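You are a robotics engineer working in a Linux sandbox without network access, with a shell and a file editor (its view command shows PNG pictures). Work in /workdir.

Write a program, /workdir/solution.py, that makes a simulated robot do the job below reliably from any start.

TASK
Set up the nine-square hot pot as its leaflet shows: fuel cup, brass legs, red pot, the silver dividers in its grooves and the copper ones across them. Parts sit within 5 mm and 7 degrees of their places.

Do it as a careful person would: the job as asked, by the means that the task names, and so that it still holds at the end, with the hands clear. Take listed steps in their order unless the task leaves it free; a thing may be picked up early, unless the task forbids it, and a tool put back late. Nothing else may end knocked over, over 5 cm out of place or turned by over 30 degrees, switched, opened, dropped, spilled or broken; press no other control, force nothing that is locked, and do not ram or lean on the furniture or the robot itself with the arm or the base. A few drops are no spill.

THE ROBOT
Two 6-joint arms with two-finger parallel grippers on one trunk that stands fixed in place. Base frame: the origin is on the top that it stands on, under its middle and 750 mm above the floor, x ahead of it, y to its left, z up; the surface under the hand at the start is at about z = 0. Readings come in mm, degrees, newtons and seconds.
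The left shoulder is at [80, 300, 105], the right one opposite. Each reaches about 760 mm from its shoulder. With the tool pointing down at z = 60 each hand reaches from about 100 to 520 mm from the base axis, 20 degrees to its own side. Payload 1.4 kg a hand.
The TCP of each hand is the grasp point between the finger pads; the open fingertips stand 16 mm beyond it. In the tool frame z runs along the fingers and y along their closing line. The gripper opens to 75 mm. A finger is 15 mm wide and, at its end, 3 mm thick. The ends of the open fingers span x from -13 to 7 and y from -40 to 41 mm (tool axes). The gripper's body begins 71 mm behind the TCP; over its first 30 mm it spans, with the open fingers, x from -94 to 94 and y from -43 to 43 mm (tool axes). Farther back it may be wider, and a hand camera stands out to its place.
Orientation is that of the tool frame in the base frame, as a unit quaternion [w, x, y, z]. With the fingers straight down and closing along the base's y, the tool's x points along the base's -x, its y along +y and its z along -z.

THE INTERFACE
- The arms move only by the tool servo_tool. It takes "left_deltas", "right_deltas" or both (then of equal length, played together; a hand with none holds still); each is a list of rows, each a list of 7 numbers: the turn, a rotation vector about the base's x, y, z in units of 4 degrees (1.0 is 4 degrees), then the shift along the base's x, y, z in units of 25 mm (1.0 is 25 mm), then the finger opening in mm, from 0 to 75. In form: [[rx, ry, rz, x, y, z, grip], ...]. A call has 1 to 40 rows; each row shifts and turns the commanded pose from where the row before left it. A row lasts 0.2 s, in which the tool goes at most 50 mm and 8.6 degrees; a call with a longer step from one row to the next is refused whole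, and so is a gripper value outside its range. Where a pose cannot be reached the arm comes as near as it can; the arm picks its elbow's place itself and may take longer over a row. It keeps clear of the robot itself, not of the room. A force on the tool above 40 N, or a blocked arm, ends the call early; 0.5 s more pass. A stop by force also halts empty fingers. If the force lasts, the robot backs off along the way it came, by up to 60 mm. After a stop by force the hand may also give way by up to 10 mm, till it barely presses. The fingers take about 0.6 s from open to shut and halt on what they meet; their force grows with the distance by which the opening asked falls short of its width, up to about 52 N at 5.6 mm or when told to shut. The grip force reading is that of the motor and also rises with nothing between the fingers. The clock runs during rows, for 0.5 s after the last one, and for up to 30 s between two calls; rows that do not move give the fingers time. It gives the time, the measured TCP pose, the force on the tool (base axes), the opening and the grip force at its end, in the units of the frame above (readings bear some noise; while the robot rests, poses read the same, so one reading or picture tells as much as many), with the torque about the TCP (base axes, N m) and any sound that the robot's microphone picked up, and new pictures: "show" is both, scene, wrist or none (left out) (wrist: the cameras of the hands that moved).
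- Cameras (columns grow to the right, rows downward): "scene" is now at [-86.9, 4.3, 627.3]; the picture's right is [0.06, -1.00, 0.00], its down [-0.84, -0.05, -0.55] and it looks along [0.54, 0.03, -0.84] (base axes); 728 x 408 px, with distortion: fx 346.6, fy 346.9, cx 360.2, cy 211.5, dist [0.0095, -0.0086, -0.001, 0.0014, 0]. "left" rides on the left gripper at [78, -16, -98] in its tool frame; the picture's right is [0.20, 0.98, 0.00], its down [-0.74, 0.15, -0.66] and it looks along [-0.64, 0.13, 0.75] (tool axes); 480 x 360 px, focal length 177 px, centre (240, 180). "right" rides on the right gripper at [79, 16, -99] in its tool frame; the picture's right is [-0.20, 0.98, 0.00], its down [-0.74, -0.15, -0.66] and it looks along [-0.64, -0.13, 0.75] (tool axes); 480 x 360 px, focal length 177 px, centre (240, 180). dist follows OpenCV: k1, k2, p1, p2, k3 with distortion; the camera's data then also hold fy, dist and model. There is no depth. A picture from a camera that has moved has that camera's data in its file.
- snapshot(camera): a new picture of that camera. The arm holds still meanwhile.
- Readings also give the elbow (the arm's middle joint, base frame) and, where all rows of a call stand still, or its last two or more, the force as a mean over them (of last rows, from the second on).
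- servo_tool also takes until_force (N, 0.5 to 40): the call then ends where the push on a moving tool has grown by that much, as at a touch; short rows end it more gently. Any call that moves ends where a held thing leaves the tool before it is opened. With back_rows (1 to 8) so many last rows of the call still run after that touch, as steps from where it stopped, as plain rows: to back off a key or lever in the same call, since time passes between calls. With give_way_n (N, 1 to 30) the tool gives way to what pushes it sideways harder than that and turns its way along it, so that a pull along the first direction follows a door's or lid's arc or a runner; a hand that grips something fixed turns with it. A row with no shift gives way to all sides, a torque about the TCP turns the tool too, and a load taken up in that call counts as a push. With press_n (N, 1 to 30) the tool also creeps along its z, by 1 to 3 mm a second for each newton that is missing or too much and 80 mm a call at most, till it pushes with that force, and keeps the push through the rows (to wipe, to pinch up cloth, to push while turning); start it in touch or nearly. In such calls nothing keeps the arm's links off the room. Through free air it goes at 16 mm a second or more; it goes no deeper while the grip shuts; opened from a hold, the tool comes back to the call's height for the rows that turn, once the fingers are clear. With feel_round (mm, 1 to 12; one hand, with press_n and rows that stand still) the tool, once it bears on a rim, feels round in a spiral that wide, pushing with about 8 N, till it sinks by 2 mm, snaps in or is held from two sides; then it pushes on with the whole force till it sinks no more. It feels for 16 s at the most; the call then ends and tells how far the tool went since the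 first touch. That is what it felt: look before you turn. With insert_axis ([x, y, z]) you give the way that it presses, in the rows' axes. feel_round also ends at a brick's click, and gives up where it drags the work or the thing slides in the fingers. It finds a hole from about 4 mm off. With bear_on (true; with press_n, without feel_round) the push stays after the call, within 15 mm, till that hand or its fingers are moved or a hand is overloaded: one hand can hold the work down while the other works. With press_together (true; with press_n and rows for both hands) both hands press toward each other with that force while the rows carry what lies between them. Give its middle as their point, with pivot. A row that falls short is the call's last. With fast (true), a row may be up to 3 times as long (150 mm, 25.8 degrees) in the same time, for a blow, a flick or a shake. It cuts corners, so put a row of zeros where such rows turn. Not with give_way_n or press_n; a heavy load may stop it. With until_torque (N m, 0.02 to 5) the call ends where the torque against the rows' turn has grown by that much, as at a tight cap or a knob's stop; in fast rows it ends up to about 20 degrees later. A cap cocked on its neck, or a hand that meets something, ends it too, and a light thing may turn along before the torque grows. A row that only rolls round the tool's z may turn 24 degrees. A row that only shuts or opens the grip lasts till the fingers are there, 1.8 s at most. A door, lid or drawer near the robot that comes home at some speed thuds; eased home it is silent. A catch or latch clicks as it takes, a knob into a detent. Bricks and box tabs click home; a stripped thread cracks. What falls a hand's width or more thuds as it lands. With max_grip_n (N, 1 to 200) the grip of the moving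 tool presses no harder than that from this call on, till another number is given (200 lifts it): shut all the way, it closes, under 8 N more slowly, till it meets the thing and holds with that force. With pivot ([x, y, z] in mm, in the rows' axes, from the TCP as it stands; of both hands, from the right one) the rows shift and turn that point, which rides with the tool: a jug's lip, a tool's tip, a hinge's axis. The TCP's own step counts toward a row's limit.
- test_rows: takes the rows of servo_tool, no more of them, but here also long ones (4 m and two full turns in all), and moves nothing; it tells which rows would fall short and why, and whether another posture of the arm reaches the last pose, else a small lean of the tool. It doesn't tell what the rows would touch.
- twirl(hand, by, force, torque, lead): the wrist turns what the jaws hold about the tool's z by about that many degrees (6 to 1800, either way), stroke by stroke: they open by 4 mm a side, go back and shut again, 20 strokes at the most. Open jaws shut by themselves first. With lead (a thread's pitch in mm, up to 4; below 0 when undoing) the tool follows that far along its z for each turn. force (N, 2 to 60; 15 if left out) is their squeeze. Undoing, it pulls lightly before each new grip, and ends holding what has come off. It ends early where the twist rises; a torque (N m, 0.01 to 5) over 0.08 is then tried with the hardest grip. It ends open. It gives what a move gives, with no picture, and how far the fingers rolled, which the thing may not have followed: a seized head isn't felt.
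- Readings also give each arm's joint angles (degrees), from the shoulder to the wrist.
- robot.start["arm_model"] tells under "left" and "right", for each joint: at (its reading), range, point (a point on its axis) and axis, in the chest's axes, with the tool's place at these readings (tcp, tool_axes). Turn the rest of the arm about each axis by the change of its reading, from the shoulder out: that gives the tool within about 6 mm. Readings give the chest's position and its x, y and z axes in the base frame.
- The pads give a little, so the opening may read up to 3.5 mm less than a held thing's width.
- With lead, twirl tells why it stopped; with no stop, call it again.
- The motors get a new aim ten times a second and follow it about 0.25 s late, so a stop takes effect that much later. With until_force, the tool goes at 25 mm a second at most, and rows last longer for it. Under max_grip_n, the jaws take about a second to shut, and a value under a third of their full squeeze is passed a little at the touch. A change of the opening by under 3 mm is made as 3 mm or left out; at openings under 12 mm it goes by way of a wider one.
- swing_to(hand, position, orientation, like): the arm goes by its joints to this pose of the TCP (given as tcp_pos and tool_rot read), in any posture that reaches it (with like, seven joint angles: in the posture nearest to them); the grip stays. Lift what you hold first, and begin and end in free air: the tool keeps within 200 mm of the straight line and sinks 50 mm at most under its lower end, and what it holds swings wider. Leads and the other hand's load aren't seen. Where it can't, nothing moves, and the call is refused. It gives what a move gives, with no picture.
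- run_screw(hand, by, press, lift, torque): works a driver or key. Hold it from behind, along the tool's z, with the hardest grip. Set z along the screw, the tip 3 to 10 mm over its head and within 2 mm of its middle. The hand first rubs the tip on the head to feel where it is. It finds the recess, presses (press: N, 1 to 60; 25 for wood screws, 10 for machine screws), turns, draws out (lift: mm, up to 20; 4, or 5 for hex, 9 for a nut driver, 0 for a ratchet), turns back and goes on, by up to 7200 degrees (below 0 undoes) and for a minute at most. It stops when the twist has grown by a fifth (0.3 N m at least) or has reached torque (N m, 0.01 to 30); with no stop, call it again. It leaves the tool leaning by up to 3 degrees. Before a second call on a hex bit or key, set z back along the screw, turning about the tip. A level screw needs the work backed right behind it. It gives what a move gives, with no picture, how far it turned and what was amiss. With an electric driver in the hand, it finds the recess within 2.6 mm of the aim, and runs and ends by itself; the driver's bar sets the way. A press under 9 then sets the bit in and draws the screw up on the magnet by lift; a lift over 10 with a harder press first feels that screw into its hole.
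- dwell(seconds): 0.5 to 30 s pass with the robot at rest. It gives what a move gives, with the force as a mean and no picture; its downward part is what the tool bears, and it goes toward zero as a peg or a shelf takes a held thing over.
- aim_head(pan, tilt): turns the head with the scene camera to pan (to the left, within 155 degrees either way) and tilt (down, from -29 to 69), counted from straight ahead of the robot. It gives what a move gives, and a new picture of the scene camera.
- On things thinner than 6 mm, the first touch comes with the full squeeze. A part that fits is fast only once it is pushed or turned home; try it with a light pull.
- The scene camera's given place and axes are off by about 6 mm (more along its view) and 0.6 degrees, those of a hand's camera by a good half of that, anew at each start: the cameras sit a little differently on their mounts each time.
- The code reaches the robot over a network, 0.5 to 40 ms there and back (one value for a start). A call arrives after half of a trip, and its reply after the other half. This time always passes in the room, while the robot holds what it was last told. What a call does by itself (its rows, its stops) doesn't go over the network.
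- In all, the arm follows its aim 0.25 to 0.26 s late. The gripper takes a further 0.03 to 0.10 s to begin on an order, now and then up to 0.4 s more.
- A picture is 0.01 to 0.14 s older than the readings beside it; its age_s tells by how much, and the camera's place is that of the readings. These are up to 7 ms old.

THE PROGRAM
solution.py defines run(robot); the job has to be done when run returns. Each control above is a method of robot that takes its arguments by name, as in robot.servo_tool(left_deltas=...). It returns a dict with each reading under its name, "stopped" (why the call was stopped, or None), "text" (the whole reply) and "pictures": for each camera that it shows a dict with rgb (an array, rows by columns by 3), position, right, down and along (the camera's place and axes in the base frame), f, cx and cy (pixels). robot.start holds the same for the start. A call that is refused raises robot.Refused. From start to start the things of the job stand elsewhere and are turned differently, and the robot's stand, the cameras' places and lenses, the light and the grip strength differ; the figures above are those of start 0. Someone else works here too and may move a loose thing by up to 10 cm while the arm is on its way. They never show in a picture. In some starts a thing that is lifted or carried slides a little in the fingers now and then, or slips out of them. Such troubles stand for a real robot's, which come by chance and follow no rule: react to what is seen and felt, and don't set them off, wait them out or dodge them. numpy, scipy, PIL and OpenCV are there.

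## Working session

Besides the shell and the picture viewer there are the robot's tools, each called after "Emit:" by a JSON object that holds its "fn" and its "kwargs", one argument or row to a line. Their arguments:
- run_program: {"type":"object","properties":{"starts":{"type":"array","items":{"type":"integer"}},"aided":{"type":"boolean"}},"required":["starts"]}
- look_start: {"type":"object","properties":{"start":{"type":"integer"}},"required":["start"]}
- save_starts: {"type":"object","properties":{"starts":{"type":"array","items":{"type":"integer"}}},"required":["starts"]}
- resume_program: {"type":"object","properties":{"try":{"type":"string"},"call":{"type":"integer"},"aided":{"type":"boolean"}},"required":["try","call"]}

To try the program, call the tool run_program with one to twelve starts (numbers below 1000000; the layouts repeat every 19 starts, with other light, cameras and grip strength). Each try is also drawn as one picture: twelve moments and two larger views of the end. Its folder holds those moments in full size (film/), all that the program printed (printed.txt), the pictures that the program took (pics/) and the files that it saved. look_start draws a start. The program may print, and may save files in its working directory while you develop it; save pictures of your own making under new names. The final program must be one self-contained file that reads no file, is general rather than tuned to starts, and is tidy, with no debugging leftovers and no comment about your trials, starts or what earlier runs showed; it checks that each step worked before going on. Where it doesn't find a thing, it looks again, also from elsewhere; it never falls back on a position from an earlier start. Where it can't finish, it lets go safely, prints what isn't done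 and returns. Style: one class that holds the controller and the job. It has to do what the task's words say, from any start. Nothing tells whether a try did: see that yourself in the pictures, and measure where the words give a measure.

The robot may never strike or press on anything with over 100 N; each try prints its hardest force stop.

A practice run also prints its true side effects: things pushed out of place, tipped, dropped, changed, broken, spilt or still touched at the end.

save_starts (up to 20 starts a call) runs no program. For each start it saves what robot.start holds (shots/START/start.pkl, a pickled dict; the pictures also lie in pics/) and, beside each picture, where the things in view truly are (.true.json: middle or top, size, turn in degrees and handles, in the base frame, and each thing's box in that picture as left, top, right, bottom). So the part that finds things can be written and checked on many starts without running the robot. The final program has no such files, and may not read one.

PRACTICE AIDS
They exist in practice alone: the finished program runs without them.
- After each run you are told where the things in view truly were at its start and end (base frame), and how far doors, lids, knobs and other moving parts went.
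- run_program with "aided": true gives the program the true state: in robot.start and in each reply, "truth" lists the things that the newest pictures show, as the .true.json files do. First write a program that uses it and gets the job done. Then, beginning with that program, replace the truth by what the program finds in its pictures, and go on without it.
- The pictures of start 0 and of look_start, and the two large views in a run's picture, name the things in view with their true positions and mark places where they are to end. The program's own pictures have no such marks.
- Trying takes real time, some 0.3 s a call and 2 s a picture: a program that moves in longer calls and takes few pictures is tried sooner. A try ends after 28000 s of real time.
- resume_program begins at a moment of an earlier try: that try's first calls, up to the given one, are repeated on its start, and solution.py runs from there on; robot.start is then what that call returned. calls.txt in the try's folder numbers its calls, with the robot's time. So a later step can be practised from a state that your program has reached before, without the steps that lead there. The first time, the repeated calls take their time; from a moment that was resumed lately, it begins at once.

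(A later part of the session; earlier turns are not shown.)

```bash
cd /workdir; cat src/p1.py
```

```text
"""Sets up the nine-square hot pot: fuel cup, brass legs, red pot, silver and copper dividers.

The arms' readings are too rough for the fits of this job, so every thing, camera and arm is a
frame in one Kalman filter, which is fed by fitting edge models of the things to the pictures.
Each part is planned, picked, measured in the hand, lined up over its seat, lowered by feel and
checked. Lengths are in mm and angles in degrees; a twist is a shift and a rotation vector (rad).
"""
import functools
import itertools
import math
from types import SimpleNamespace as Record

import cv2
import numpy as np
from scipy.ndimage import gaussian_filter1d
from scipy.spatial import ConvexHull
from scipy.spatial.distance import cdist
from scipy.spatial.transform import Rotation


# ---------------------------------------------------------------------------------- rigid motion

def pose(x=0.0, y=0.0, z=0.0, yaw=0.0, pitch=0.0, roll=0.0):
    a, b, c = math.radians(yaw), math.radians(pitch), math.radians(roll)
    ca, sa, cb, sb, cc, sc = (f(v) for v in (a, b, c) for f in (math.cos, math.sin))
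    return np.array([[ca * cb, ca * sb * sc - sa * cc, ca * sb * cc + sa * sc, x],
                     [sa * cb, sa * sb * sc + ca * cc, sa * sb * cc - ca * sc, y],
                     [-sb, cb * sc, cb * cc, z], [0, 0, 0, 1]])


def from_axes(position, axes):
    T = pose(*position)
    u, _, v = np.linalg.svd(np.transpose(axes))
    T[:3, :3] = u @ v
    return T


def from_twist(twist):
    T = np.eye(4)
    T[:3, :3] = cv2.Rodrigues(np.array(twist[3:], float))[0]
    T[:3, 3] = twist[:3]
    return T


def invert(T):
    result = np.eye(4)
    result[:3, :3] = T[:3, :3].T
    result[:3, 3] = -T[:3, 3] @ T[:3, :3]
    return result


def difference(A, B):
    """The shift and the turn, in the parent's axes, that take pose A to pose B."""
    turn = cv2.Rodrigues(B[:3, :3] @ A[:3, :3].T)[0].ravel()
    return np.concatenate([B[:3, 3] - A[:3, 3], turn])


def displaced(T, twist):
    """The pose shifted, and turned about its own origin, in the parent's axes."""
    result = from_twist(twist)
    result[:3, :3] = result[:3, :3] @ T[:3, :3]
    result[:3, 3] += T[:3, 3]
    return result


def size(twist):
    """The length of a twist in mm and its angle in degrees."""
    return np.linalg.norm(twist[:3]), math.degrees(np.linalg.norm(twist[3:]))


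def adjoint(T):
    result = np.zeros((6, 6))
    result[:3, :3] = result[3:, 3:] = T[:3, :3]
    result[:3, 3:] = np.cross(T[:3, 3], T[:3, :3].T).T
    return result


def apply(T, points):
    return points @ T[:3, :3].T + T[:3, 3]


def apply_each(poses, points):
    return points @ poses[:, :3, :3].transpose(0, 2, 1) + poses[:, None, :3, 3]


def jostled(poses, centre, shifts, turns):
    """Many poses, each shifted, and turned about a point that rides with it."""
    result = poses.copy()
    result[:, :3, :3] = Rotation.from_rotvec(turns).as_matrix() @ poses[:, :3, :3]
    result[:, :3, 3] += shifts + (poses - result)[:, :3, :3] @ centre
    return result


def raised(T, height):
    return pose(z=height) @ T


def backed(T, distance):
    """A tool's pose, drawn back along its fingers."""
    return T @ pose(z=-distance)


def spread(x, y, z, roll, pitch, yaw):
    """Standard deviations of a frame's twist, from mm and degrees."""
    return np.array([x, y, z, *np.radians([roll, pitch, yaw])])


# ------------------------------------------------------------------------------------- the robot

SIDE = {'left': 1, 'right': -1}
OTHER = {'left': 'right', 'right': 'left'}
LOW = np.array([-148, -88, 26, -88, 2, -118.0])
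HIGH = np.array([173, 118, 175, 88, 178, 118.0])
PARKED = np.array([-40, 0, 92, 78, 90, 0.0])
UPPER_ARM, FOREARM, FOREARM_BEND = 264.0, math.hypot(245, 60), math.degrees(math.atan2(60, 245))
DOWN = pose(pitch=180)
WRIST_TO_TOOL = DOWN @ pose(44, 0, 166.3)
FINGER_BALLS, GRIPPER_BALLS = 28, 42
MAST = np.array([[0, 0, 15, 60]] + [[-0.15 * z, 0, z, 32] for z in range(60, 600, 35)])


def links(hand, q):
    """Shoulder, elbow and wrist points, and the tool's pose, at the joint angles q."""
    s = SIDE[hand]
    shoulder = pose(60, 300 * s, 105, yaw=-s * q[0]) @ pose(20, pitch=q[1])
    elbow = shoulder @ pose(z=UPPER_ARM, pitch=q[2] - 90)
    wrist = elbow @ pose(245, 0, 60, pitch=q[3] - 90)
    tool = wrist @ pose(z=-74, roll=s * (q[4] - 90)) @ pose(yaw=s * q[5]) @ WRIST_TO_TOOL
    return shoulder[:3, 3], elbow[:3, 3], wrist[:3, 3], tool


def forward(hand, q):
    return links(hand, q)[3]


def joints(hand, T):
    """The joint angles for a tool pose; out of reach, the arm is stretched towards it."""
    s = SIDE[hand]
    W = pose(-60, -300 * s, -105) @ T @ invert(WRIST_TO_TOOL)
    azimuth = math.degrees(math.atan2(W[1, 3], W[0, 3]))
    W = pose(yaw=-azimuth) @ W
    pitch = math.atan2(W[0, 2], W[2, 2])
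    lean = -math.asin(max(-1.0, min(1.0, W[1, 2])))
    roll = math.atan2(W[1, 0], W[1, 1])
    u, v = W[0, 3] - 20 + 74 * math.sin(pitch), W[2, 3] + 74 * math.cos(pitch)
    cosine = (u * u + v * v - UPPER_ARM ** 2 - FOREARM ** 2) / (2 * UPPER_ARM * FOREARM)
    bend = math.acos(max(-1.0, min(1.0, cosine)))
    sag = math.atan2(FOREARM * math.sin(bend), UPPER_ARM + FOREARM * math.cos(bend))
    q1, q2 = math.degrees(math.atan2(u, v) - sag), math.degrees(bend) + FOREARM_BEND
    return np.array([-s * azimuth, q1, q2, math.degrees(pitch) + 180 - q1 - q2,
                     90 + s * math.degrees(lean), s * math.degrees(roll)])


def room(q):
    """Degrees left to the nearest joint limit."""
    return min((q - LOW).min(), (HIGH - q).min())


def cramped(path):
    """Whether a path of joint angles passes so near the shoulder that the arm whips round or folds up."""
    azimuth, pitch = np.transpose(path)[:2]
    return np.abs(np.diff(azimuth)).max() > 14 or pitch.min() < min(-55, pitch[0] - 3, pitch[-1] - 3)


def camera_mount(hand):
    s = SIDE[hand]
    return from_axes([79, -16.4 * s, -99.55],
                     [[.2028 * s, .9792, 0], [-.7382, .1528 * s, -.657], [-.6433, .1333 * s, .7538]])


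def hand_balls(hand, opening):
    """Balls (x, y, z, radius) in the tool frame that cover fingers, body and camera."""
    finger = [(4, 12, 3), (-4, 12, 3), (3, 3, 4), (-11, 2, 4), (2, -9, 5), (-21, -9, 5),
              (-1, -22, 8), (-32, -21, 6), (-3, -38, 11), (-44, -35, 7), (-6, -56, 14),
              (-34, -54, 14), (-60, -51, 9), (-78, -65, 13)]
    balls = [(x, s * (opening / 2 + r), z, r) for x, z, r in finger for s in (1, -1)]
    balls += [(x, y, -92, 25) for x in (-76, -44, -12) for y in (-26, 0, 26)]
    balls += [(-84, y, -84, 18) for y in (-36, 36)]
    balls += [(x, -14 * SIDE[hand], z, r) for x, z, r in ((22, -108, 18), (52, -112, 18), (87, -108, 27))]
    balls += [(-44, 0, -128, 40), (-44, 0, -166, 42)]
    return np.array(balls, float)


# ---------------------------------------------------------------------------------------- shapes

def circle(radius, z, sides):
    angle = np.linspace(0, 2 * np.pi, sides + 1)
    radius *= 1 + (np.pi / sides) ** 2 / 3
    return np.c_[radius * np.cos(angle), radius * np.sin(angle), np.full(sides + 1, z)]


def rectangle(x0, x1, y0, y1, z):
    return np.array([[x0, y0, z], [x1, y0, z], [x1, y1, z], [x0, y1, z], [x0, y0, z]], float)


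def lattice(xs, ys):
    return np.array([(x, y, 0) for x in xs for y in ys], float)


def sectors(loops):
    """The convex pieces of a ring whose cross-section runs through the given loops."""
    return [np.concatenate([loop[i:i + 2] for loop in loops]) for i in range(len(loops[0]) - 1)]


def pieces(lines, length=9.0):
    """Polylines cut into short straight pieces, as an array of end-point pairs."""
    result = []
    for line in lines:
        for a, b in zip(np.array(line, float), np.array(line[1:], float)):
            stops = np.linspace(a, b, max(1, round(np.linalg.norm(b - a) / length)) + 1)
            result += zip(stops, stops[1:])
    return np.array(result).reshape(-1, 2, 3)


def thinned(items, count):
    return items[::math.ceil(len(items) / count)]


def wrapping(points, count=90):
    """Spots strewn evenly over the convex hull of some points, and its normals there."""
    hull = ConvexHull(points)
    a, b, c = points[hull.simplices.T]
    areas = np.cumsum(np.linalg.norm(np.cross(b - a, c - a), axis=1))
    face = np.searchsorted(areas, (np.arange(count) + 0.5) / count * areas[-1])
    u, v = (np.arange(count)[:, None] * step % 1 for step in (0.7549, 0.5698))
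    u, v = np.where(u + v > 1, [1 - u, 1 - v], [u, v])
    return a[face] + u * (b - a)[face] + v * (c - a)[face], hull.equations[face, :3]


def shape(lines, solids, **skin):
    """A model: edge pieces and coloured points to be seen, and convex solids that hide and obstruct."""
    hulls = [ConvexHull(points).equations for points in solids]
    hulls = [hull[np.unique(hull.round(2), axis=0, return_index=True)[1]] for hull in hulls]
    faces = max(map(len, hulls))
    corners = np.concatenate(solids)
    centre = (corners.min(0) + corners.max(0)) / 2
    return Record(edges=pieces(lines), skin=skin, solids=solids, centre=centre,
                  planes=np.array([np.resize(hull, (faces, 4)) for hull in hulls]),
                  radius=np.linalg.norm(corners - centre, axis=1).max())


def flat_shape(outline, polygons, thickness, colour):
    def faces(points):
        return [np.array([(x, s * thickness / 2, z) for x, z in points]) for s in (1, -1)]

    front, back = faces(outline + outline[:1])
    inside = [spot for spot in itertools.product(range(-84, 85, 12), range(4, 92, 11))
              if cv2.pointPolygonTest(np.array(outline, 'f4'), spot, True) > 2.5]
    return shape([front, back, *zip(front[1:], back[1:])], [np.concatenate(faces(p)) for p in polygons],
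                 **({colour: np.concatenate(faces(inside))} if colour else {}))


def plate_shape():
    disc = [circle(103, z, 64) for z in (12, 0)]
    ring = [(34.4, 12), (34.4, 21), (31.4, 21), (28.9, 18), (28.9, 12)]
    lines = disc + [circle(r, z, 24) for r, z in ring]
    solids = [np.r_[circle(103, 0, 16), circle(103, 12, 16)] * [.99, .99, 1]]
    solids += sectors([circle(r, z, 12) for r, z in ring])
    socket = [(51, 96.2, 9, 12), (51, 96.2, 9, 27), (54.2, 93.2, 5.8, 27), (56.1, 91.1, 3.8, 24),
              (56.1, 91.1, 3.8, 12)]
    for yaw in (45, 135, 225, 315):
        loops = [apply(pose(yaw=yaw), rectangle(a, b, -w, w, z)) for a, b, w, z in socket]
        lines += loops[:4] + list(zip(loops[0][1:], loops[1][1:]))
        solids += sectors(loops)
    return shape(lines, solids, dark=np.r_[circle(45, 12, 12), circle(98, 12, 20)])


def cup_shape():
    wall = [(28, 0), (28, 38), (25.8, 38), (25.8, 34.8)]
    solids = sectors([circle(r, z, 12) for r, z in wall[:3] + [(25.8, 0)]])
    solids.append(np.r_[circle(25.8, 0, 12), circle(25.8, 34.8, 12)])
    return shape([circle(r, z, 24) for r, z in wall], solids, blue=np.r_[circle(9, 35, 6), circle(20, 35, 12)])


def pot_shape():
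    wall = [(100.6, 5), (100.6, 64), (96.4, 64), (94.5, 6)]
    lines = [circle(r, z, 64) for r, z in wall]
    solids = sectors([circle(r, z, 32) for r, z in wall[:3] + [(96.4, 5)]])
    solids.append(np.r_[circle(96, 0, 16), circle(96, 6, 16)])
    for end in (1, -1):
        handle = np.array([[97, 26.3, 58], [131.2, 20.5, 58], [131.2, -20.5, 58], [97, -26.3, 58]])
        handle = np.r_[handle, handle - [0, 0, 9]] * [end, 1, 1]
        lines += [handle[:4], handle[4:]]
        solids.append(handle)
        for side, (out, lip, inner) in itertools.product((1, -1), ((26.6, 28.7, 30.9), (39, 36.9, 34.7))):
            front = np.array([[79.5, out, 6], [79.5, out, 48], [79.5, lip, 48], [79.5, inner, 44.8],
                              [79.5, inner, 6]])
            back = np.c_[np.sqrt(96.4 ** 2 - front[:, 1] ** 2), front[:, 1:]]
            front, back = front * [end, side, 1], back * [end, side, 1]
            lines += [front[:2], front[3:], back[:2]] + [[front[i], back[i]] for i in (0, 1, 3)]
            solids.append(np.r_[front, back])
    return shape(lines, solids, red=np.r_[circle(101, 20, 24), circle(101, 42, 24)],
                 dark=lattice((-125, -110, 110, 125), (-15, 0, 15)) + [0, 0, 58])


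def leg_shape():
    o = [(-17, 0), (17, 0), (17, 19), (39, 64), (39, 92), (35, 92), (28.3, 82), (28.3, 76), (-31.5, 76),
         (-17, 18)]
    polygons = [o[:3] + o[9:], o[2:4] + [(39, 76)] + o[8:], [(39, 75), *o[4:7], (28.3, 75)]]
    return flat_shape(o, polygons, 7, 'brass')


def divider_shape(slots_up):
    o = [(-88, 0), (88, 0), (88, 47.5), (85.5, 52)]
    for x in (GRID, -GRID):
        o += [(x + 5, 52), (x + 2.1, 46.5), (x + 2.1, 26), (x - 2.1, 26), (x - 2.1, 46.5), (x - 5, 52)]
    o += [(-85.5, 52), (-88, 47.5)]
    polygons = [o[:2] + [(88, 26), (-88, 26)]]
    polygons += [teeth + [(teeth[0][0], 25), (teeth[-1][0], 25)] for teeth in (o[2:6], o[8:12], o[14:])]
    outline, *polygons = [[(x, z if slots_up else 52 - z) for x, z in p] for p in [o] + polygons]
    return flat_shape(outline, polygons, 3, None if slots_up else 'red')


def rack_shape():
    lines = [rectangle(-95, 95, -114.5, 114.5, z) for z in (0, 8)]
    solids = [np.concatenate(lines)]
    slots = [(-94, 2.1), (-59, 2.1), (-24, 2.1), (11, 2.1), (51.5, 4), (94.5, 4)]
    sides = [-112] + [y + s * w for y, w in slots for s in (-1, 1)] + [112]
    for a, b in zip(sides[::2], sides[1::2]):
        top = rectangle(-93, 93, a + 1.9 * (a > -112), b - 1.9 * (b < 112), 22)
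        waist = rectangle(-93, 93, a, b, 19)
        lines += [top] + [edge for edge in (waist[:2], waist[2:4]) if abs(edge[0, 1]) < 112]
        solids.append(np.r_[top, waist, rectangle(-93, 93, a, b, 8)])
    tops = lattice(range(-88, 89, 22), (-107, -85, -68, -50, -33, -15, 2, 20, 40, 62, 84, 107))
    return shape(lines, solids, blue=tops + [0, 0, 22])


def gripper_shape(hand, opening):
    """The fingers' edges as the hand's own camera sees them, and what hides its view."""
    tip_in, tip_out, knee = (7.16, -.6, 12.09), (7.05, 2.85, 13.23), (7.52, 7.31, -13.48)
    bulge, root, heel = (6.79, 23.81, -50.96), (7.22, 3.63, -57.01), (-4.96, -.47, 11.57)
    ends = {-SIDE[hand]: [(7.14, 25.84, -62.86), (8.47, 4.43, -63.52)], SIDE[hand]: [(6.39, 23.87, -71.49)]}
    wedge = [tip_in, tip_out, knee, bulge, heel, (-5, 3, 12), (7, 0, -72), (7, 27, -72), (-88, 0, -72),
             (-88, 27, -72)]
    lines, solids = [], [np.r_[rectangle(-88, 9, -50, 50, -105), rectangle(-88, 9, -50, 50, -63)]]
    for s, end in ends.items():
        inner = [root, tip_in] + [heel, (-49.7, 2.17, -37.4)] * (opening > 30)
        outer, inner, solid = [(np.array(points) + [0, opening / 2, 0]) * [1, s, 1]
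                               for points in ([tip_out, knee, bulge] + end, inner, wedge)]
        lines += [outer, inner]
        solids.append(solid)
    return shape(lines, solids)


# ---------------------------------------------------------------------------------- the hot pot

def from_above(x, y, z, yaw, tilt):
    """A tool pose on a part, fingers down; with a tilt above zero the camera dips."""
< truncated lines 349-372 >
...oss the width of a flat part that lies on its side."""
    depths = [(20 - thickness / 2, 5, 4), (12 - thickness / 2, 0, 3)]
    return [grasp(pose(x, 0, z, roll=side) @ from_above(0, 0, height, yaw + flip, tilt), width, width + 18,
                  (3, .6, 2, 2, 4, 1.5), cost + extra + (tilt / 15) ** 2, press=press)
            for x, z, cost in spots for side in (90, -90) for flip in (0, 180)
            for height, press, extra in depths for tilt in (-25, -12, 0, 12, 25, 38)]


def part(model, grasps, heavy=False, **facts):
    """A kind of part, with those of the grasps in which it stays clear of the gripper's body."""
    body = hand_balls('left', 0)[FINGER_BALLS:]
    points = model.edges[:, 0]
    return Record(shape=model, wrapping=wrapping(points), heavy=heavy, **facts, grasps=[
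        g for g in grasps if (cdist(points, apply(g.pose, body[:, :3])) - body[:, 3]).min() > 4])


GRID = 32.9
DIVIDER_GRASPS = (
    face_grasps(3, 16, [(x, 36, abs(x) / 25) for x in (0, 10, -10, 24, -24, 40, -40, 54, -54, 78, -78)],
                [(x, z, 3) for x, z in ((74, 26), (-74, 26), (40, 16), (-40, 16))])
    + edge_grasps(3, 52, 0, [(0, 26, 0), (56, 26, 2), (-56, 26, 2)]))
DIVIDER = dict(base='pot', squeeze=200, sunk=14, hover=65, turns=(0, 180), play=spread(1, .4, .3, .7, .3, .3))
KINDS = {
    'cup': part(
        cup_shape(),
        [grasp(from_above(0, 0, z, yaw, tilt), 56, 75, (2, .5, 3, 1, 3, .5), cost, tilt if z == 30 else None)
         for z, cost, tilts in ((30, 0, range(5, 60, 10)), (19, 2, range(60, 331, 30)), (10, 2, (150, 180, 210)))
         for yaw in range(0, 360, 20) for tilt in tilts],
        base='plate', seats=[pose(z=12)], turns=range(0, 360, 10), squeeze=25, sunk=0, hover=18, entry=9,
        play=spread(.6, .6, .2, .2, .2, .1)),
    'leg': part(
        leg_shape(),
        face_grasps(7, 26, [(0, 58, 0), (0, 46, 1)], [(x, z, 2) for x, z in ((0, 12), (26, 64), (-16, 64))])
        + edge_grasps(7, 34, 90, [(0, 9, 0)]),
        base='plate', seats=[pose(yaw=yaw) @ pose(73.5, 0, 12) for yaw in (45, 135, 225, 315)], turns=(0,),
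        squeeze=200, sunk=14, hover=24, entry=15, play=spread(.4, .3, .2, 1.2, .7, .5)),
    'pot': part(
        pot_shape(),
        [grasp(pose(yaw=around) @ from_above(0, 98.5, 45, yaw, tilt), 4.2, 28, (4, .7, 3, 1.5, 3, 3), 0, tilt)
         for around in range(0, 360, 10) if abs((around + 90) % 180 - 90) <= 50
         for yaw in (0, 180) for tilt in range(0, 41, 10)],
        base='plate', seats=[pose(z=88)], turns=(0, 90, 180, 270), squeeze=200, sunk=0, hover=26, entry=16,
        heavy=True, play=spread(.7, .7, .3, .2, .2, 1)),
    'silver': part(divider_shape(True), DIVIDER_GRASPS, seats=[pose(0, y, 6) for y in (GRID, -GRID)],
                   entry=42, **DIVIDER),
    'copper': part(divider_shape(False), DIVIDER_GRASPS, seats=[pose(x, 0, 6, yaw=90) for x in (GRID, -GRID)],
                   entry=58, **DIVIDER),
}
SHAPES = {'plate': plate_shape(), 'rack': rack_shape(), **{k: spec.shape for k, spec in KINDS.items()}}
RACKED = {'silver 1': (0, -94), 'silver 2': (0, -59), 'copper 1': (0, -24), 'copper 2': (0, 11),
          'leg 1': (-50, 51.5), 'leg 2': (42, 51.5), 'leg 3': (-50, 94.5), 'leg 4': (42, 94.5)}

# For the things on the table: a circle of edge (radius, height), a disc of colour (colour, radius,
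# height), and the turn after which the thing looks the same again.
LOOKS = {'plate': Record(rim=(103, 12), disc=('dark', 95, 12), period=90),
         'pot': Record(rim=(98.5, 64), disc=None, period=180),
         'cup': Record(rim=(26, 37), disc=('blue', 22, 35), period=1),
         'rack': Record(rim=None, disc=('gaudy', 105, 35), period=360)}

# The mean and the spread of the tints of the metals, and of what they may lie on.
TINTS = {'leg': ((.27, .72, -.4), (.08, .22, .5)), 'copper': ((.45, .33, -.6), (.13, .18, .5)),
         'silver': ((0, .04, -.3), (.07, .1, .4)), 'rack': ((-.19, -.22, -.2), (.08, .07, .5)),
         'plate': ((.01, .03, -.9), (.05, .06, .3)), 'table': ((.15, .28, .15), (.05, .06, .35)),
         'enamel': ((.05, .17, 0), (.04, .05, .4)), 'paint': ((.75, .33, -.1), (.2, .08, .3))}


def changed(record, **fields):
    return Record(**{**vars(record), **fields})


def kind_of(name):
    return name.split()[0]


def gaps_between(hand, grasps, others):
    """The gaps between a hand in each of some grasps and the other hand in each of some others."""
    def balls(side, g):
        local = hand_balls(side, g.opening)
        return np.c_[apply(g.pose, local[:, :3]), local[:, 3]]

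    theirs = np.concatenate([balls(OTHER[hand], g) for g in others])
    gaps = [(cdist(own[:, :3], theirs[:, :3]) - own[:, 3:]).min(0) - theirs[:, 3]
            for own in (balls(hand, g) for g in grasps)]
    return np.reshape(gaps, (len(grasps), len(others), -1)).min(2)


def tightness(gap, least, ample):
    """The cost of having less than ample room."""
    lack = np.clip((ample - gap) / (ample - least), 0, 1)
    return np.where(gap > least, 5 * lack ** 2 + 8 * lack ** 10, np.inf)


def cheapest(options, extra):
    """The option with the least cost, once its extra cost is added; None if all are endless."""
    best = None
    for option in sorted(options, key=lambda option: option.cost):
        if option.cost >= (best.cost if best else np.inf):
            break
        option.cost += extra(option)
        if option.cost < (best.cost if best else np.inf):
            best = option
    return best


# -------------------------------------------------------------------------------------- pictures

def project(view, points):
    """Pixels of points that are given in the camera's frame."""
    depth = np.maximum(points[..., 2], 1)
    x, y = points[..., 0] / depth, points[..., 1] / depth
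    k1, k2, p1, p2 = view.distortion
    r = np.minimum(x * x + y * y, 3)
    k = 1 + k1 * r + k2 * r * r
    bent = np.stack([x * k + 2 * p1 * x * y + p2 * (r + 2 * x * x),
                     y * k + 2 * p2 * x * y + p1 * (r + 2 * y * y)], -1)
    return bent * view.focal + view.centre


def hidden(points, eye, model, margin):
    """Which points the model's solids, grown by the margin, hide from the eye (all in its frame)."""
    rays = eye - points
    along = np.clip(((model.centre - points) * rays).sum(1) / (rays * rays).sum(1), 0, 1)
    result = np.linalg.norm(points + along[:, None] * rays - model.centre, axis=1) < model.radius + 3
    normals, offsets = model.planes[..., :3], model.planes[..., 3] - margin
    a = np.tensordot(points[result], normals, (1, 2)) + offsets
    b = normals @ eye + offsets
    cut = a / np.where(np.abs(a - b) < 1e-9, 1e-9, a - b)
    enter = np.where(a > 0, np.where(b > 0, 2, cut), 0).max(2)
    leave = np.where((b > 0) & (a <= 0), cut, 1).min(2)
    result[result] = (enter < leave).any(1)
    return result


def scan(view, T, edges, reach, power=1):
    """Samples the picture across edge pieces of a thing at pose T in the camera's frame.

    Gives the offsets sampled (px), each piece's contrast at them, its weight, and how far it
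    moves across itself for a twist of the thing. A power above 1 undoes the picture's gamma,
    which would move blurred edges towards their dark side.
    """
    ends = project(view, apply(T, edges))
    along = ends[:, 1] - ends[:, 0]
    length = np.linalg.norm(along, axis=1) + 1e-9
    normal = along[:, ::-1] * [-1, 1] / length[:, None]
    offsets = np.arange(-reach - 1, reach + 1.01, 0.5)
    grid = (ends.mean(1)[:, None, None] + along[:, None, None] * np.linspace(-.4, .4, 7)[:, None, None]
            + normal[:, None, None] * offsets[:, None])
    samples = cv2.remap(view.image, grid.astype('f4').reshape(len(edges), -1, 2), None, cv2.INTER_CUBIC,
                        borderMode=cv2.BORDER_REPLICATE).reshape(len(edges), 7, -1, 3).mean(1)
    level = samples.mean(1, keepdims=True)
    samples = (samples / level) ** power * level / power
    contrast = np.linalg.norm(samples[:, 2:] - samples[:, :-2], axis=2)
    middle = edges.mean(1)
    seen = apply(T, middle)
    moved = project(view, seen[:, None] + 0.01 * T[:3, :3].T) - project(view, seen)[:, None]
    slope = (moved * normal[:, None]).sum(2) / 0.01
    return offsets[1:-1], contrast, np.minimum(length / 8, 1), np.c_[slope, np.cross(middle, slope)]


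def nearest_edges(offsets, contrast, floor, width):
    """For each piece, the offset of the likeliest peak of contrast and how far to trust it."""
    a, b, c = contrast[:, :-2], contrast[:, 1:-1], contrast[:, 2:]
    peak = (b > a) & (b >= c) & (b > floor)
    place = np.where(peak, offsets[1:-1] + 0.25 * (a - c) / np.minimum(a - 2 * b + c, -1e-6), 0)
    trust = peak * b / (b + 2 * floor) * np.exp(-0.5 * (place / width) ** 2)
    best = np.arange(len(trust)), trust.argmax(1)
    return place[best], trust[best]


def edge_maps(view, thin=False):
    """For eight directions, how clearly an edge of that direction runs near (or through) each pixel."""
    image = cv2.GaussianBlur(view.image, (0, 0), 0.8)
    gx, gy = (cv2.Sobel(image, cv2.CV_32F, *order) / 8 for order in ((1, 0), (0, 1)))
    strength = np.sqrt((gx * gx + gy * gy).sum(2))
    across = np.arctan2(2 * (gx * gy).sum(2), (gx * gx - gy * gy).sum(2)) / 2
    maps = np.array([strength / (strength + view.floor) * np.sin(across - k * np.pi / 8) ** 8
                     for k in range(8)], 'f4')
    if thin:
        y, x = np.indices(strength.shape, 'f4')
        for s in (1, -1):
            maps *= strength >= cv2.remap(strength, x + s * np.cos(across), y + s * np.sin(across), cv2.INTER_LINEAR)
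        return maps * (strength > 0.3 * view.floor)
    maps = blurred(maps, 1.2)
    return maps - maps.mean(0)


def blurred(maps, width):
    return np.array([cv2.GaussianBlur(single, (0, 0), width) for single in maps])


def tints(rgb):
    """For each pixel, the logarithms of red over green, of green over blue, and of its brightness."""
    r, g, b = cv2.GaussianBlur(rgb.astype('f4') + 6, (0, 0), 0.8).transpose(2, 0, 1)
    return np.log([r / g, g / b, np.maximum(r, b) / np.median(r)])


def colour_maps(rgb):
    """How much each pixel looks blue, brass, red (or copper), any of these, and dark."""
    redder, greener, brighter = tints(rgb)
    maps = {'blue': (-redder - greener - 0.05) / 0.3, 'red': (redder - 0.35) / 0.2,
            'brass': (greener - np.abs(redder - 0.2) - 0.4) / 0.25}
    maps.update(gaudy=np.max(list(maps.values()), 0), dark=(0.85 - np.exp(brighter)) / 0.3)
    return {colour: np.clip(values, 0, 1) for colour, values in maps.items()}


def metal_map(rgb, kind):
    """How much each pixel's colour speaks for or against the metal of a part, from -1 to 1."""
    values = np.moveaxis(tints(rgb), 0, -1)
    chance = {name: np.exp(-0.5 * np.square((values - mean) / sigma).sum(2)) / np.prod(sigma) + 0.3
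              for name, (mean, sigma) in TINTS.items()}
    return np.clip(0.4 * np.log(chance.pop(kind) / np.max(list(chance.values()), 0)), -1, 1)


def sample(image, pixels, *index):
    """The image's values at the pixels, and zero outside of it."""
    x, y = np.rint(pixels[..., 0]).astype(int), np.rint(pixels[..., 1]).astype(int)
    inside = (x >= 0) & (y >= 0) & (x < image.shape[-1]) & (y < image.shape[-2])
    return image[(*index, y * inside, x * inside)] * inside


def directions(ends):
    """Which of the eight directions each edge piece has, given the pixels of its ends."""
    along = ends[..., 1, :] - ends[..., 0, :]
    return np.rint(np.arctan2(along[..., 1], along[..., 0]) * 8 / np.pi).astype(int) % 8


def edge_strength(maps, ends):
    return sample(maps, ends.mean(-2), directions(ends))


def edge_score(view, maps, camera, edges, places):
    """How well edge pieces match the picture when shifted to each of the places."""
    return edge_strength(maps, project(view, apply(invert(camera), edges + places[:, None, None]))).mean(1)


def colour_score(view, camera, skin, places):
    """How well coloured points match the picture when shifted to each of the places."""
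    back = invert(camera)
    scores = [sample(view.colours[colour], project(view, apply(back, points + places[:, None]))).mean(1)
              for colour, points in skin.items() if len(points)]
    return np.mean(scores, 0) if scores else np.zeros(len(places))


def cells(points):
    """The pixels of points on a map of the table that has 2 mm to a pixel."""
    return (points[..., :2] + [100, 700]) / 2


def skyline(heights, eye):
    """For each cell of a map of heights, the height above which a point there is seen from the eye."""
    (x, y), result = cells(eye), np.zeros_like(heights)
    for t in np.arange(0.01, 0.6, 0.004):
        nearer = cv2.warpAffine(heights, np.array([[1 - t, 0, t * x], [0, 1 - t, t * y]]), heights.shape[::-1],
                                flags=cv2.WARP_INVERSE_MAP | cv2.INTER_NEAREST)
        result = np.maximum(result, (nearer - t * eye[2]) / (1 - t))
    return result


@functools.cache
def aspects(kind):
    """Some edge pieces of a part, directions all around it, and which piece shows from which direction."""
    model, count = SHAPES[kind], np.arange(300)
    edges, height = thinned(model.edges, 170), (count + 0.5) / 150 - 1
    around = np.c_[np.cos(2.4 * count), np.sin(2.4 * count)] * np.sqrt(1 - height ** 2)[:, None]
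    sides = np.c_[around, height]
    return edges, sides, ~np.array([hidden(edges.mean(1), model.centre + 300 * side, model, -0.3) for side in sides])


def resemblance(clues, kind, poses, blur):
    """How well a part, at each of many poses, fills the telling pixels of pictures and fits their edges."""
    (edges, sides, shows), (spots, normals) = aspects(kind), KINDS[kind].wrapping
    some = slice(None, None, 3 if blur > 2 else 1)
    spots, normals = apply_each(poses, spots), normals @ poses[:, :3, :3].transpose(0, 2, 1)
    ends = apply_each(poses, edges[some].reshape(-1, 3)).reshape(len(poses), -1, 2, 3)
    score = 0
    for clue in clues:
        spot_shows, edge_shows = (points[..., 2] > sample(clue.skyline, cells(points)) - 2
                                  for points in (spots, ends.mean(2)))
        rays = clue.camera[:3, 3] - spots
        edge_shows &= shows[:, some][((rays.mean(1)[:, None] @ poses[:, :3, :3])[:, 0] @ sides.T).argmax(1)]
        facing = np.maximum((rays * normals).sum(2), 0) / np.linalg.norm(rays, axis=2)
        filled = sample(clue.telling, project(clue.view, apply(invert(clue.camera), spots))) * facing
        seen = apply(invert(clue.camera), ends)
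        pixels = project(clue.view, seen)
        length = np.linalg.norm(pixels[:, :, 0] - pixels[:, :, 1], axis=2) * seen[:, :, 0, 2] / clue.view.focal[0]
        outlined = edge_strength(clue.edges[blur], pixels) * np.clip(length / 9, 0, 1.5)
        distinct = np.minimum(0.25 + 5 * facing.mean(1), 1)
        score += 2 * (filled * spot_shows).mean(1) + 4 * (outlined * edge_shows).mean(1) * distinct
    return score / math.sqrt(len(clues))
```

```bash
cd /workdir; sed -n 345,375p src/p1.py; cat src/p2.py
```

```text
# ---------------------------------------------------------------------------------- the hot pot

def from_above(x, y, z, yaw, tilt):
    """A tool pose on a part, fingers down; with a tilt above zero the camera dips."""
    return pose(x, y, z, yaw=yaw, pitch=-tilt) @ pose(-4) @ DOWN


def grasp(T, width, opening, slide, cost=0.0, tilt=None, press=0):
    """A way to hold a part: the tool's pose on it, and how the part may slide (in tool axes).

    Only a grasp with a tilt can seat the part. With press, the fingers go on to what it lies on.
    """
    return Record(pose=T, width=width, opening=opening, slide=spread(*slide), cost=cost, press=press,
                  seating=np.inf if tilt is None else ((tilt - 18) / 12) ** 2)


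def face_grasps(thickness, opening, seating, others):
    """Grasps on the faces of a flat part, at spots (x, z, cost) that can seat it and at others."""
    def at(x, z, cost, yaw, tilt, seats):
        return grasp(from_above(x, 0, z, yaw, tilt), thickness, opening, (2, .15, 2, .3, 2.5, .3), cost,
                     tilt if seats and tilt >= -15 else None)

    return ([at(*spot, yaw, tilt, True) for spot in seating for yaw in (0, 180) for tilt in range(-40, 61, 5)]
            + [at(*spot, yaw, tilt, False) for spot in others for yaw in (0, 180) for tilt in range(0, 360, 15)])


def edge_grasps(thickness, width, yaw, spots):
    """Grasps across the width of a flat part that lies on its side."""
    depths = [(20 - thickness / 2, 5, 4), (12 - thickness / 2, 0, 3)]
    return [grasp(pose(x, 0, z, roll=side) @ from_above(0, 0, height, yaw + flip, tilt), width, width + 18,
                  (3, .6, 2, 2, 4, 1.5), cost + extra + (tilt / 15) ** 2, press=press)
# --------------------------------------------------------------------------------------- the job

STANDING = spread(40, 40, .15, .05, .05, 6)
ARM_PLAY = spread(.6, .6, .5, .12, .12, .15)
IMAGE_JITTER = spread(.1, .1, .1, .03, .03, .03)
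NUDGED = spread(8, 8, 0, 0, 0, 4)
UNSETTLED = spread(3, 3, 3, 3, 3, 3)
UNSEATED = spread(3, 3, 4, 1, 3, 2)
JOLTED = spread(2, .3, 0, 2.5, 0, .3)
GOOD_FIT, SHARP_FIT = 0.6, 0.88
CLUTTER = 65
HEAD_TILT = 58
LONGEST_ROW = 49, 8.4
STAND_OFF, FINGERTIP, SHOVE = 62, 13, 40
HAND_OVER_COST = 12
LOAD_SAG = spread(3, 3, 3, 1.5, 1.5, .5)
LITTLE_SEEN = 12
MOST_TROUBLES, MOST_FUMBLES = 20, 3
NOWHERE = pose(z=-1000)


class HotPot:
    """The controller (estimation, planning, motion) and the job. Trouble raises RuntimeError."""

    def __init__(self, robot):
        self.robot = robot
        self.reading = robot.start
        self.goal = {hand: self.read_pose(hand) for hand in SIDE}
        self.command = dict(self.goal)
        self.opening = {hand: min(75.0, self.reading[f'{hand}_gripper_width']) for hand in SIDE}
        self.held = dict.fromkeys(SIDE)
        self.grasp = dict.fromkeys(SIDE)
        self.seated = {}
        self.lost = {}
        self.loose = set()
        self.plan, self.failures, self.fumbles = None, [], 0
        self.surveyed, self.backdrop = False, None
        self.bounds = 560, 1000, -1000
        self.turn_costs = {}
        self.shares = {camera: [SHARP_FIT] for camera in ('scene', *SIDE)}
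        self.random = np.random.default_rng(0)
        self.frames = {}
        self.state, self.covariance = np.zeros(0), np.zeros((0, 0))
        for hand in SIDE:
            self.attach(f'{hand} base', None, pose(60, 300 * SIDE[hand]), spread(4, 4, 3, .4, .4, .1))
            self.attach(f'{hand} joints', f'{hand} base', None, np.radians([1.2, 1.2, 1.2, 2.2, 1.5, 2.5]))
            self.attach(f'{hand} sag', f'{hand} joints', pose(), np.zeros(6))
            self.attach(hand, f'{hand} sag', pose(), ARM_PLAY)
            self.attach(f'{hand} camera', hand, camera_mount(hand), spread(3, 2.2, 3, .25, .25, .25))
        self.attach('scene camera', None, pose(), np.zeros(6))
        for name in LOOKS:
            self.attach(name, None, NOWHERE, STANDING)
        for name, (x, y) in RACKED.items():
            self.attach(name, 'rack', pose(x, y, 8), spread(1.5, .3, .1, 1, .1, .2))

    # ---- frames and their uncertainty

    def attach(self, name, parent, rest, sigma):
        """Sets a frame anew, at the given pose in its parent and with the given uncertainty."""
        if name in self.frames:
            slot = self.frames[name].slot
        else:
            slot = slice(len(self.state), len(self.state) + 6)
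            self.state, self.covariance = np.pad(self.state, (0, 6)), np.pad(self.covariance, (0, 6))
        self.frames[name] = Record(parent=parent, rest=rest, slot=slot)
        self.state[slot] = self.covariance[slot] = self.covariance[:, slot] = 0
        self.loosen(name, sigma)

    def loosen(self, name, sigma, axes=np.eye(4)):
        """Adds to a frame's uncertainty, given in the axes of a pose in that frame."""
        slot, root = self.frames[name].slot, adjoint(axes) * sigma
        self.covariance[slot, slot] += root @ root.T

    def local(self, name):
        """A frame's pose in its parent."""
        frame = self.frames[name]
        if frame.rest is not None:
            return frame.rest @ from_twist(self.state[frame.slot])
        hand = kind_of(name)
        q = self.read_joints(hand) + np.degrees(self.state[frame.slot])
        return invert(self.frames[frame.parent].rest) @ forward(hand, q)

    def where(self, name):
        return pose() if name is None else self.where(self.frames[name].parent) @ self.local(name)

    def sensitivity(self, name):
        """The frame's twist in the base frame for each change of the state."""
        if name is None:
            return np.zeros((6, len(self.state)))
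        frame = self.frames[name]
        result = self.sensitivity(frame.parent)
        result[:, frame.slot] = adjoint(self.where(name))
        if frame.rest is None:
            hand = kind_of(name)
            q = self.read_joints(hand) + np.degrees(self.state[frame.slot])
            back = invert(forward(hand, q))
            nudged = [difference(pose(), back @ forward(hand, q + step)) for step in np.eye(6) * 0.05]
            result[:, frame.slot] = result[:, frame.slot] @ np.transpose(nudged) / math.radians(0.05)
        return result

    def things(self):
        return [name for name in self.frames if kind_of(name) in SHAPES]

    def read_pose(self, hand):
        w, *axis = self.reading[f'{hand}_tool_rot']
        sine = np.linalg.norm(axis) + 1e-12
        return from_twist([*self.reading[f'{hand}_tcp_pos'], *np.multiply(axis, 2 * math.atan2(sine, w) / sine)])

    def read_joints(self, hand):
        return joints(hand, self.read_pose(hand))

    def read_push(self, hand):
        """The upward force on the tool."""
        return self.reading.get(f'{hand}_mean force', self.reading[f'{hand}_ft_force'])[2]

    def read_width(self, hand):
        return self.reading[f'{hand}_gripper_width']

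    def arm_errors(self, hand):
        """What is known of an arm's errors: at its base, in its joints and at its tool."""
        base = self.local(f'{hand} base') @ invert(self.frames[f'{hand} base'].rest)
        offsets = np.degrees(self.state[self.frames[f'{hand} joints'].slot])
        return base, offsets, self.local(f'{hand} sag') @ self.local(hand)

    def motors(self, hand, T):
        """The joint readings at which the tool is truly at T."""
        base, offsets, tip = self.arm_errors(hand)
        return joints(hand, invert(base) @ T @ invert(tip)) - offsets

    def tool_at(self, hand, q):
        base, offsets, tip = self.arm_errors(hand)
        return base @ forward(hand, q + offsets) @ tip

    # ---- seeing

    def make_view(self, camera, picture):
        image = np.sqrt(picture['rgb'].astype('f4') + 6)
        smooth = cv2.blur(image, (1, 3))
        grain = np.median(np.linalg.norm(smooth[:, 1:] - smooth[:, :-1], axis=2))
        return Record(camera=camera, rgb=picture['rgb'], image=image, floor=max(0.15, 1.5 * grain),
                      colours=colour_maps(picture['rgb']),
                      focal=np.array([picture['f'], picture.get('fy', picture['f'])]),
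                      centre=np.array([picture['cx'], picture['cy']]) - 0.5,
                      distortion=picture.get('dist', np.zeros(4))[:4])

    def snapshot(self, camera):
        return self.make_view(camera, self.robot.snapshot(camera=camera)['pictures'][camera])

    def aim_head(self, pan, tilt):
        self.reading, self.backdrop = self.robot.aim_head(pan=pan, tilt=tilt), None
        picture = self.reading['pictures']['scene']
        axes = [picture[key] for key in ('right', 'down', 'along')]
        self.attach('scene camera', None, from_axes(picture['position'], axes), spread(4, 4, 7, .5, .5, .5))
        return self.make_view('scene', picture)

    def features(self, name):
        """A thing's edge pieces and coloured points; the rack's include those of the parts in it."""
        model = SHAPES[kind_of(name)]
        edges, skin = model.edges, dict(model.skin)
        for part in self.things():
            if name == 'rack' == self.frames[part].parent:
                model, T = SHAPES[kind_of(part)], self.local(part)
                edges = np.r_[edges, apply(T, model.edges)]
                for colour, points in model.skin.items():
                    skin[colour] = np.r_[skin.get(colour, points[:0]), apply(T, points)]
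        return edges, skin

    def unhidden(self, view, points, hiders):
        """Which points the camera sees past the hiders and the arms, and at which pixels."""
        camera = self.where(f'{view.camera} camera')
        eye, seen = camera[:3, 3], apply(invert(camera), points)
        pixels = project(view, seen)
        clear = (seen[:, 2] > 20) & (pixels > 3).all(1) & (pixels < np.array(view.rgb.shape[1::-1]) - 4).all(1)
        hiders = [(SHAPES[kind_of(name)], self.where(name), -0.3) for name in hiders]
        for hand in SIDE:
            if hand == view.camera:
                hiders.append((gripper_shape(hand, self.read_width(hand)), self.where(hand), 0.5))
                continue
            balls = self.balls_now(hand)
            rays = points - eye
            along = np.clip(rays @ (balls[:, :3] - eye).T / (rays * rays).sum(1)[:, None], 0, 1)
            miss = np.linalg.norm(eye + along[..., None] * rays[:, None] - balls[:, :3], axis=2)
            clear &= (miss > balls[:, 3]).all(1)
        for model, place, margin in hiders:
            back = invert(place)
            clear[clear] = ~hidden(apply(back, points[clear]), apply(back, eye), model, margin)
        return clear, pixels

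    def visible(self, view, name, hiders):
        """Those of a thing's features that the camera should see."""
        T, (edges, skin) = self.where(name), self.features(name)
        points = np.tensordot([[.8, .2], [.2, .8]], edges, (1, 1)).reshape(-1, 3)
        clear, pixels = self.unhidden(view, apply(T, points), hiders)
        first, second = pixels.reshape(2, -1, 2)
        edges = edges[clear.reshape(2, -1).all(0) & (np.linalg.norm(first - second, axis=1) > 1)]
        return edges, {colour: points[self.unhidden(view, apply(T, points), hiders)[0]]
                       for colour, points in skin.items()}

    def fit(self, view, name, reach=14, edges=None):
        """Updates the filter by fitting a thing's edges to a picture; tells how well they match."""
        camera = f'{view.camera} camera'
        self.attach('lens', camera, pose(), IMAGE_JITTER)
        start, chosen = self.state.copy(), edges
        for stage, width in enumerate((reach, min(reach, 4), 1.5, 1.8, 1.2, 0.9, 0.7, 0.7)):
            place = self.where(name)
            if edges is None and stage in (0, 2, 4):
                chosen = self.visible(view, name, self.things())[0]
            if len(chosen) < 6:
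                self.state = start
                return Record(share=0.0, surprise=0.0, evidence=0.0)
            T = invert(self.where('lens')) @ place
            J = adjoint(invert(place)) @ (self.sensitivity(name) - self.sensitivity('lens'))
            prior = J @ self.covariance @ J.T
            inverse, mean = np.linalg.inv(prior), J @ (start - self.state)
            if stage < 3:
                twist = self.feel_about(view, T, chosen, mean, prior, width)
            else:
                offsets, contrast, weight, slope = scan(view, T, chosen, 4, power=3)
                miss, trust = nearest_edges(offsets, contrast, view.floor, width)
                gain = trust * weight
                gain /= 0.25 * max(1.0, gain.sum() / 25)
                information = slope.T @ (slope * gain[:, None])
                twist = np.linalg.solve(information + inverse, slope.T @ (gain * miss) + inverse @ mean)
            update = self.covariance @ J.T @ inverse
            self.state = start + update @ (twist - mean)
        self.covariance = self.covariance - update @ (prior - np.linalg.inv(information + inverse)) @ update.T
        self.covariance = (self.covariance + self.covariance.T) / 2
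        matched = (trust > 0) & (np.abs(miss) < 0.8)
        surprise = math.sqrt((twist - mean) @ inverse @ (twist - mean))
        return Record(share=np.average(matched, weights=weight), surprise=surprise,
                      evidence=weight @ (trust - 0.3) - 0.2 * surprise ** 2)

    def feel_about(self, view, T, edges, mean, prior, width):
        """Searches the likely twists, to some px either way, for the one that matches best."""
        offsets, contrast, weight, slope = scan(view, T, edges, round(2.5 * width) + 2)
        root = np.linalg.cholesky(prior)
        slope = slope @ root
        moves = slope.T @ slope / len(slope)
        if np.trace(moves) < (width / 3) ** 2:
            return np.zeros(6)
        response = contrast / (contrast + 3 * view.floor) * weight[:, None]
        blur = max(1.2, width / 3)
        response = gaussian_filter1d(response, blur) - 0.6 * gaussian_filter1d(response, 4 * blur)
        centre, cloud = np.zeros(6), np.linalg.inv(np.eye(6) / 2 + moves / width ** 2)
        mean = np.linalg.solve(root, mean)
        for _ in range(7):
            tries = self.random.multivariate_normal(centre, cloud, 1200)
            column = np.clip(np.rint((tries @ slope.T - offsets[0]) * 2).astype(int), 0, len(offsets) - 1)
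            score = response[np.arange(len(slope)), column].sum(1) * min(1, 60 / weight.sum())
            best = tries[np.argsort(0.08 * np.square(tries - mean).sum(1) - score)[:50]]
            centre, cloud = best.mean(0), 1.5 * np.cov(best.T)
        return root @ centre

    def in_sight(self, view, name):
        """Whether enough of a thing should show in a picture to measure it."""
        T = invert(self.where(f'{view.camera} camera')) @ self.where(name)
        ends = project(view, apply(T, self.visible(view, name, self.things())[0]))
        return np.minimum(np.linalg.norm(ends[:, 0] - ends[:, 1], axis=1) / 8, 1).sum() > LITTLE_SEEN

    def memory(self):
        return self.state.copy(), self.covariance.copy(), dict(self.frames)

    def recall(self, memory):
        self.state, self.covariance, self.frames = memory[0].copy(), memory[1].copy(), dict(memory[2])

    def convincing(self, view, match):
        """Whether a fit is a good one, by the measure of what that camera usually gives."""
        usual = np.median(self.shares[view.camera])
        return match.share >= GOOD_FIT * min(1, usual / SHARP_FIT) and match.surprise < 5

    def see(self, view, name, *doubt, reach=14):
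        """Measures a thing in a picture, with some added doubt; keeps the result only if it convinces."""
        before = self.memory()
        if doubt:
            self.loosen(*doubt)
        match = self.fit(view, name, reach)
        if self.convincing(view, match):
            self.shares[view.camera].append(match.share)
            return True
        self.recall(before)
        return False

    def search(self, view, name):
        """Looks for a thing that stands anywhere on the table."""
        looks, camera, maps = LOOKS[name], self.where(f'{view.camera} camera'), edge_maps(view)
        places = lattice(range(110, 580, 4), range(-520, 521, 4))
        score = np.zeros(len(places))
        if looks.rim:
            rim = pieces([circle(*looks.rim, 32)], 30)
            score += 3 * np.concatenate([edge_score(view, maps, camera, rim, chunk)
                                         for chunk in np.array_split(places, 8)])
        if looks.disc:
            colour, radius, height = looks.disc
            for scale, factor in ((0.4, 0.4), (0.8, 0.6), (1.6, -0.6)):
                score += factor * colour_score(view, camera, {colour: circle(scale * radius, height, 12)}, places)
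        before, guesses, old = self.memory(), [], self.where(name)
        heading = math.degrees(math.atan2(old[1, 0], old[0, 0]))
        turn = min(looks.period, 180 if self.surveyed else 360) // 2
        for _ in range(3):
            centre = places[score.argmax()]
            score[np.linalg.norm(places - centre, axis=1) < (40 if looks.rim else 90)] = -9
            guess, yaws = pose(*centre, heading), range(-turn, turn + 1, 3)
            if not looks.rim:
                guess = self.best_pose(view, maps, name, guess, yaws[::2], range(-90, 91, 9), 0)[1]
                yaws = range(-9, 10, 2)
            guesses.append(self.best_pose(view, maps, name, guess, yaws, range(-8, 9, 2), 3))
        self.attach(name, None, max(guesses, key=lambda guess: guess[0])[1], STANDING)
        if self.see(view, name, reach=2):
            return True
        self.recall(before)
        return False

    def best_pose(self, view, maps, name, T, yaws, steps, edge_weight):
        """Of the poses turned and shifted from T, the one that matches a picture best, with its score."""
        camera = self.where(f'{view.camera} camera')
        places = T[:3, 3] + lattice(steps, steps)
        family = [other for other in self.things() if self.frames[other].parent == name] + [name]
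        best = -9, T
        for count, yaw in enumerate(yaws):
            turned = pose(yaw=yaw) @ pose(*-T[:3, 3]) @ T
            if count % 4 == 0:
                self.attach(name, None, pose(*T[:3, 3]) @ turned, STANDING)
                edges, skin = self.visible(view, name, family)
            score = colour_score(view, camera, {c: apply(turned, points) for c, points in skin.items()}, places)
            if edge_weight and len(edges):
                score += edge_weight * edge_score(view, maps, camera, apply(turned, edges), places)
            if score.max() > best[0]:
                best = score.max(), pose(*places[score.argmax()]) @ turned
        return best

    # ---- planning

    def arm_balls(self, hand, q, carried):
        """Balls (x, y, z, radius) over an arm at the joint readings q, the carried ones first."""
        base, offsets, tip = self.arm_errors(hand)
        shoulder, elbow, wrist, tool = links(hand, q + offsets)
        arm = np.r_[np.linspace(shoulder, elbow, 6), np.linspace(elbow, wrist, 6)[1:]]
        centres = apply(base, np.r_[apply(tool @ tip, carried[:, :3]), arm])
        return np.c_[centres, np.r_[carried[:, 3], [45] * 5, 58, [42] * 5]]

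    def balls_now(self, hand):
        return self.arm_balls(hand, self.read_joints(hand), hand_balls(hand, self.read_width(hand)))
```

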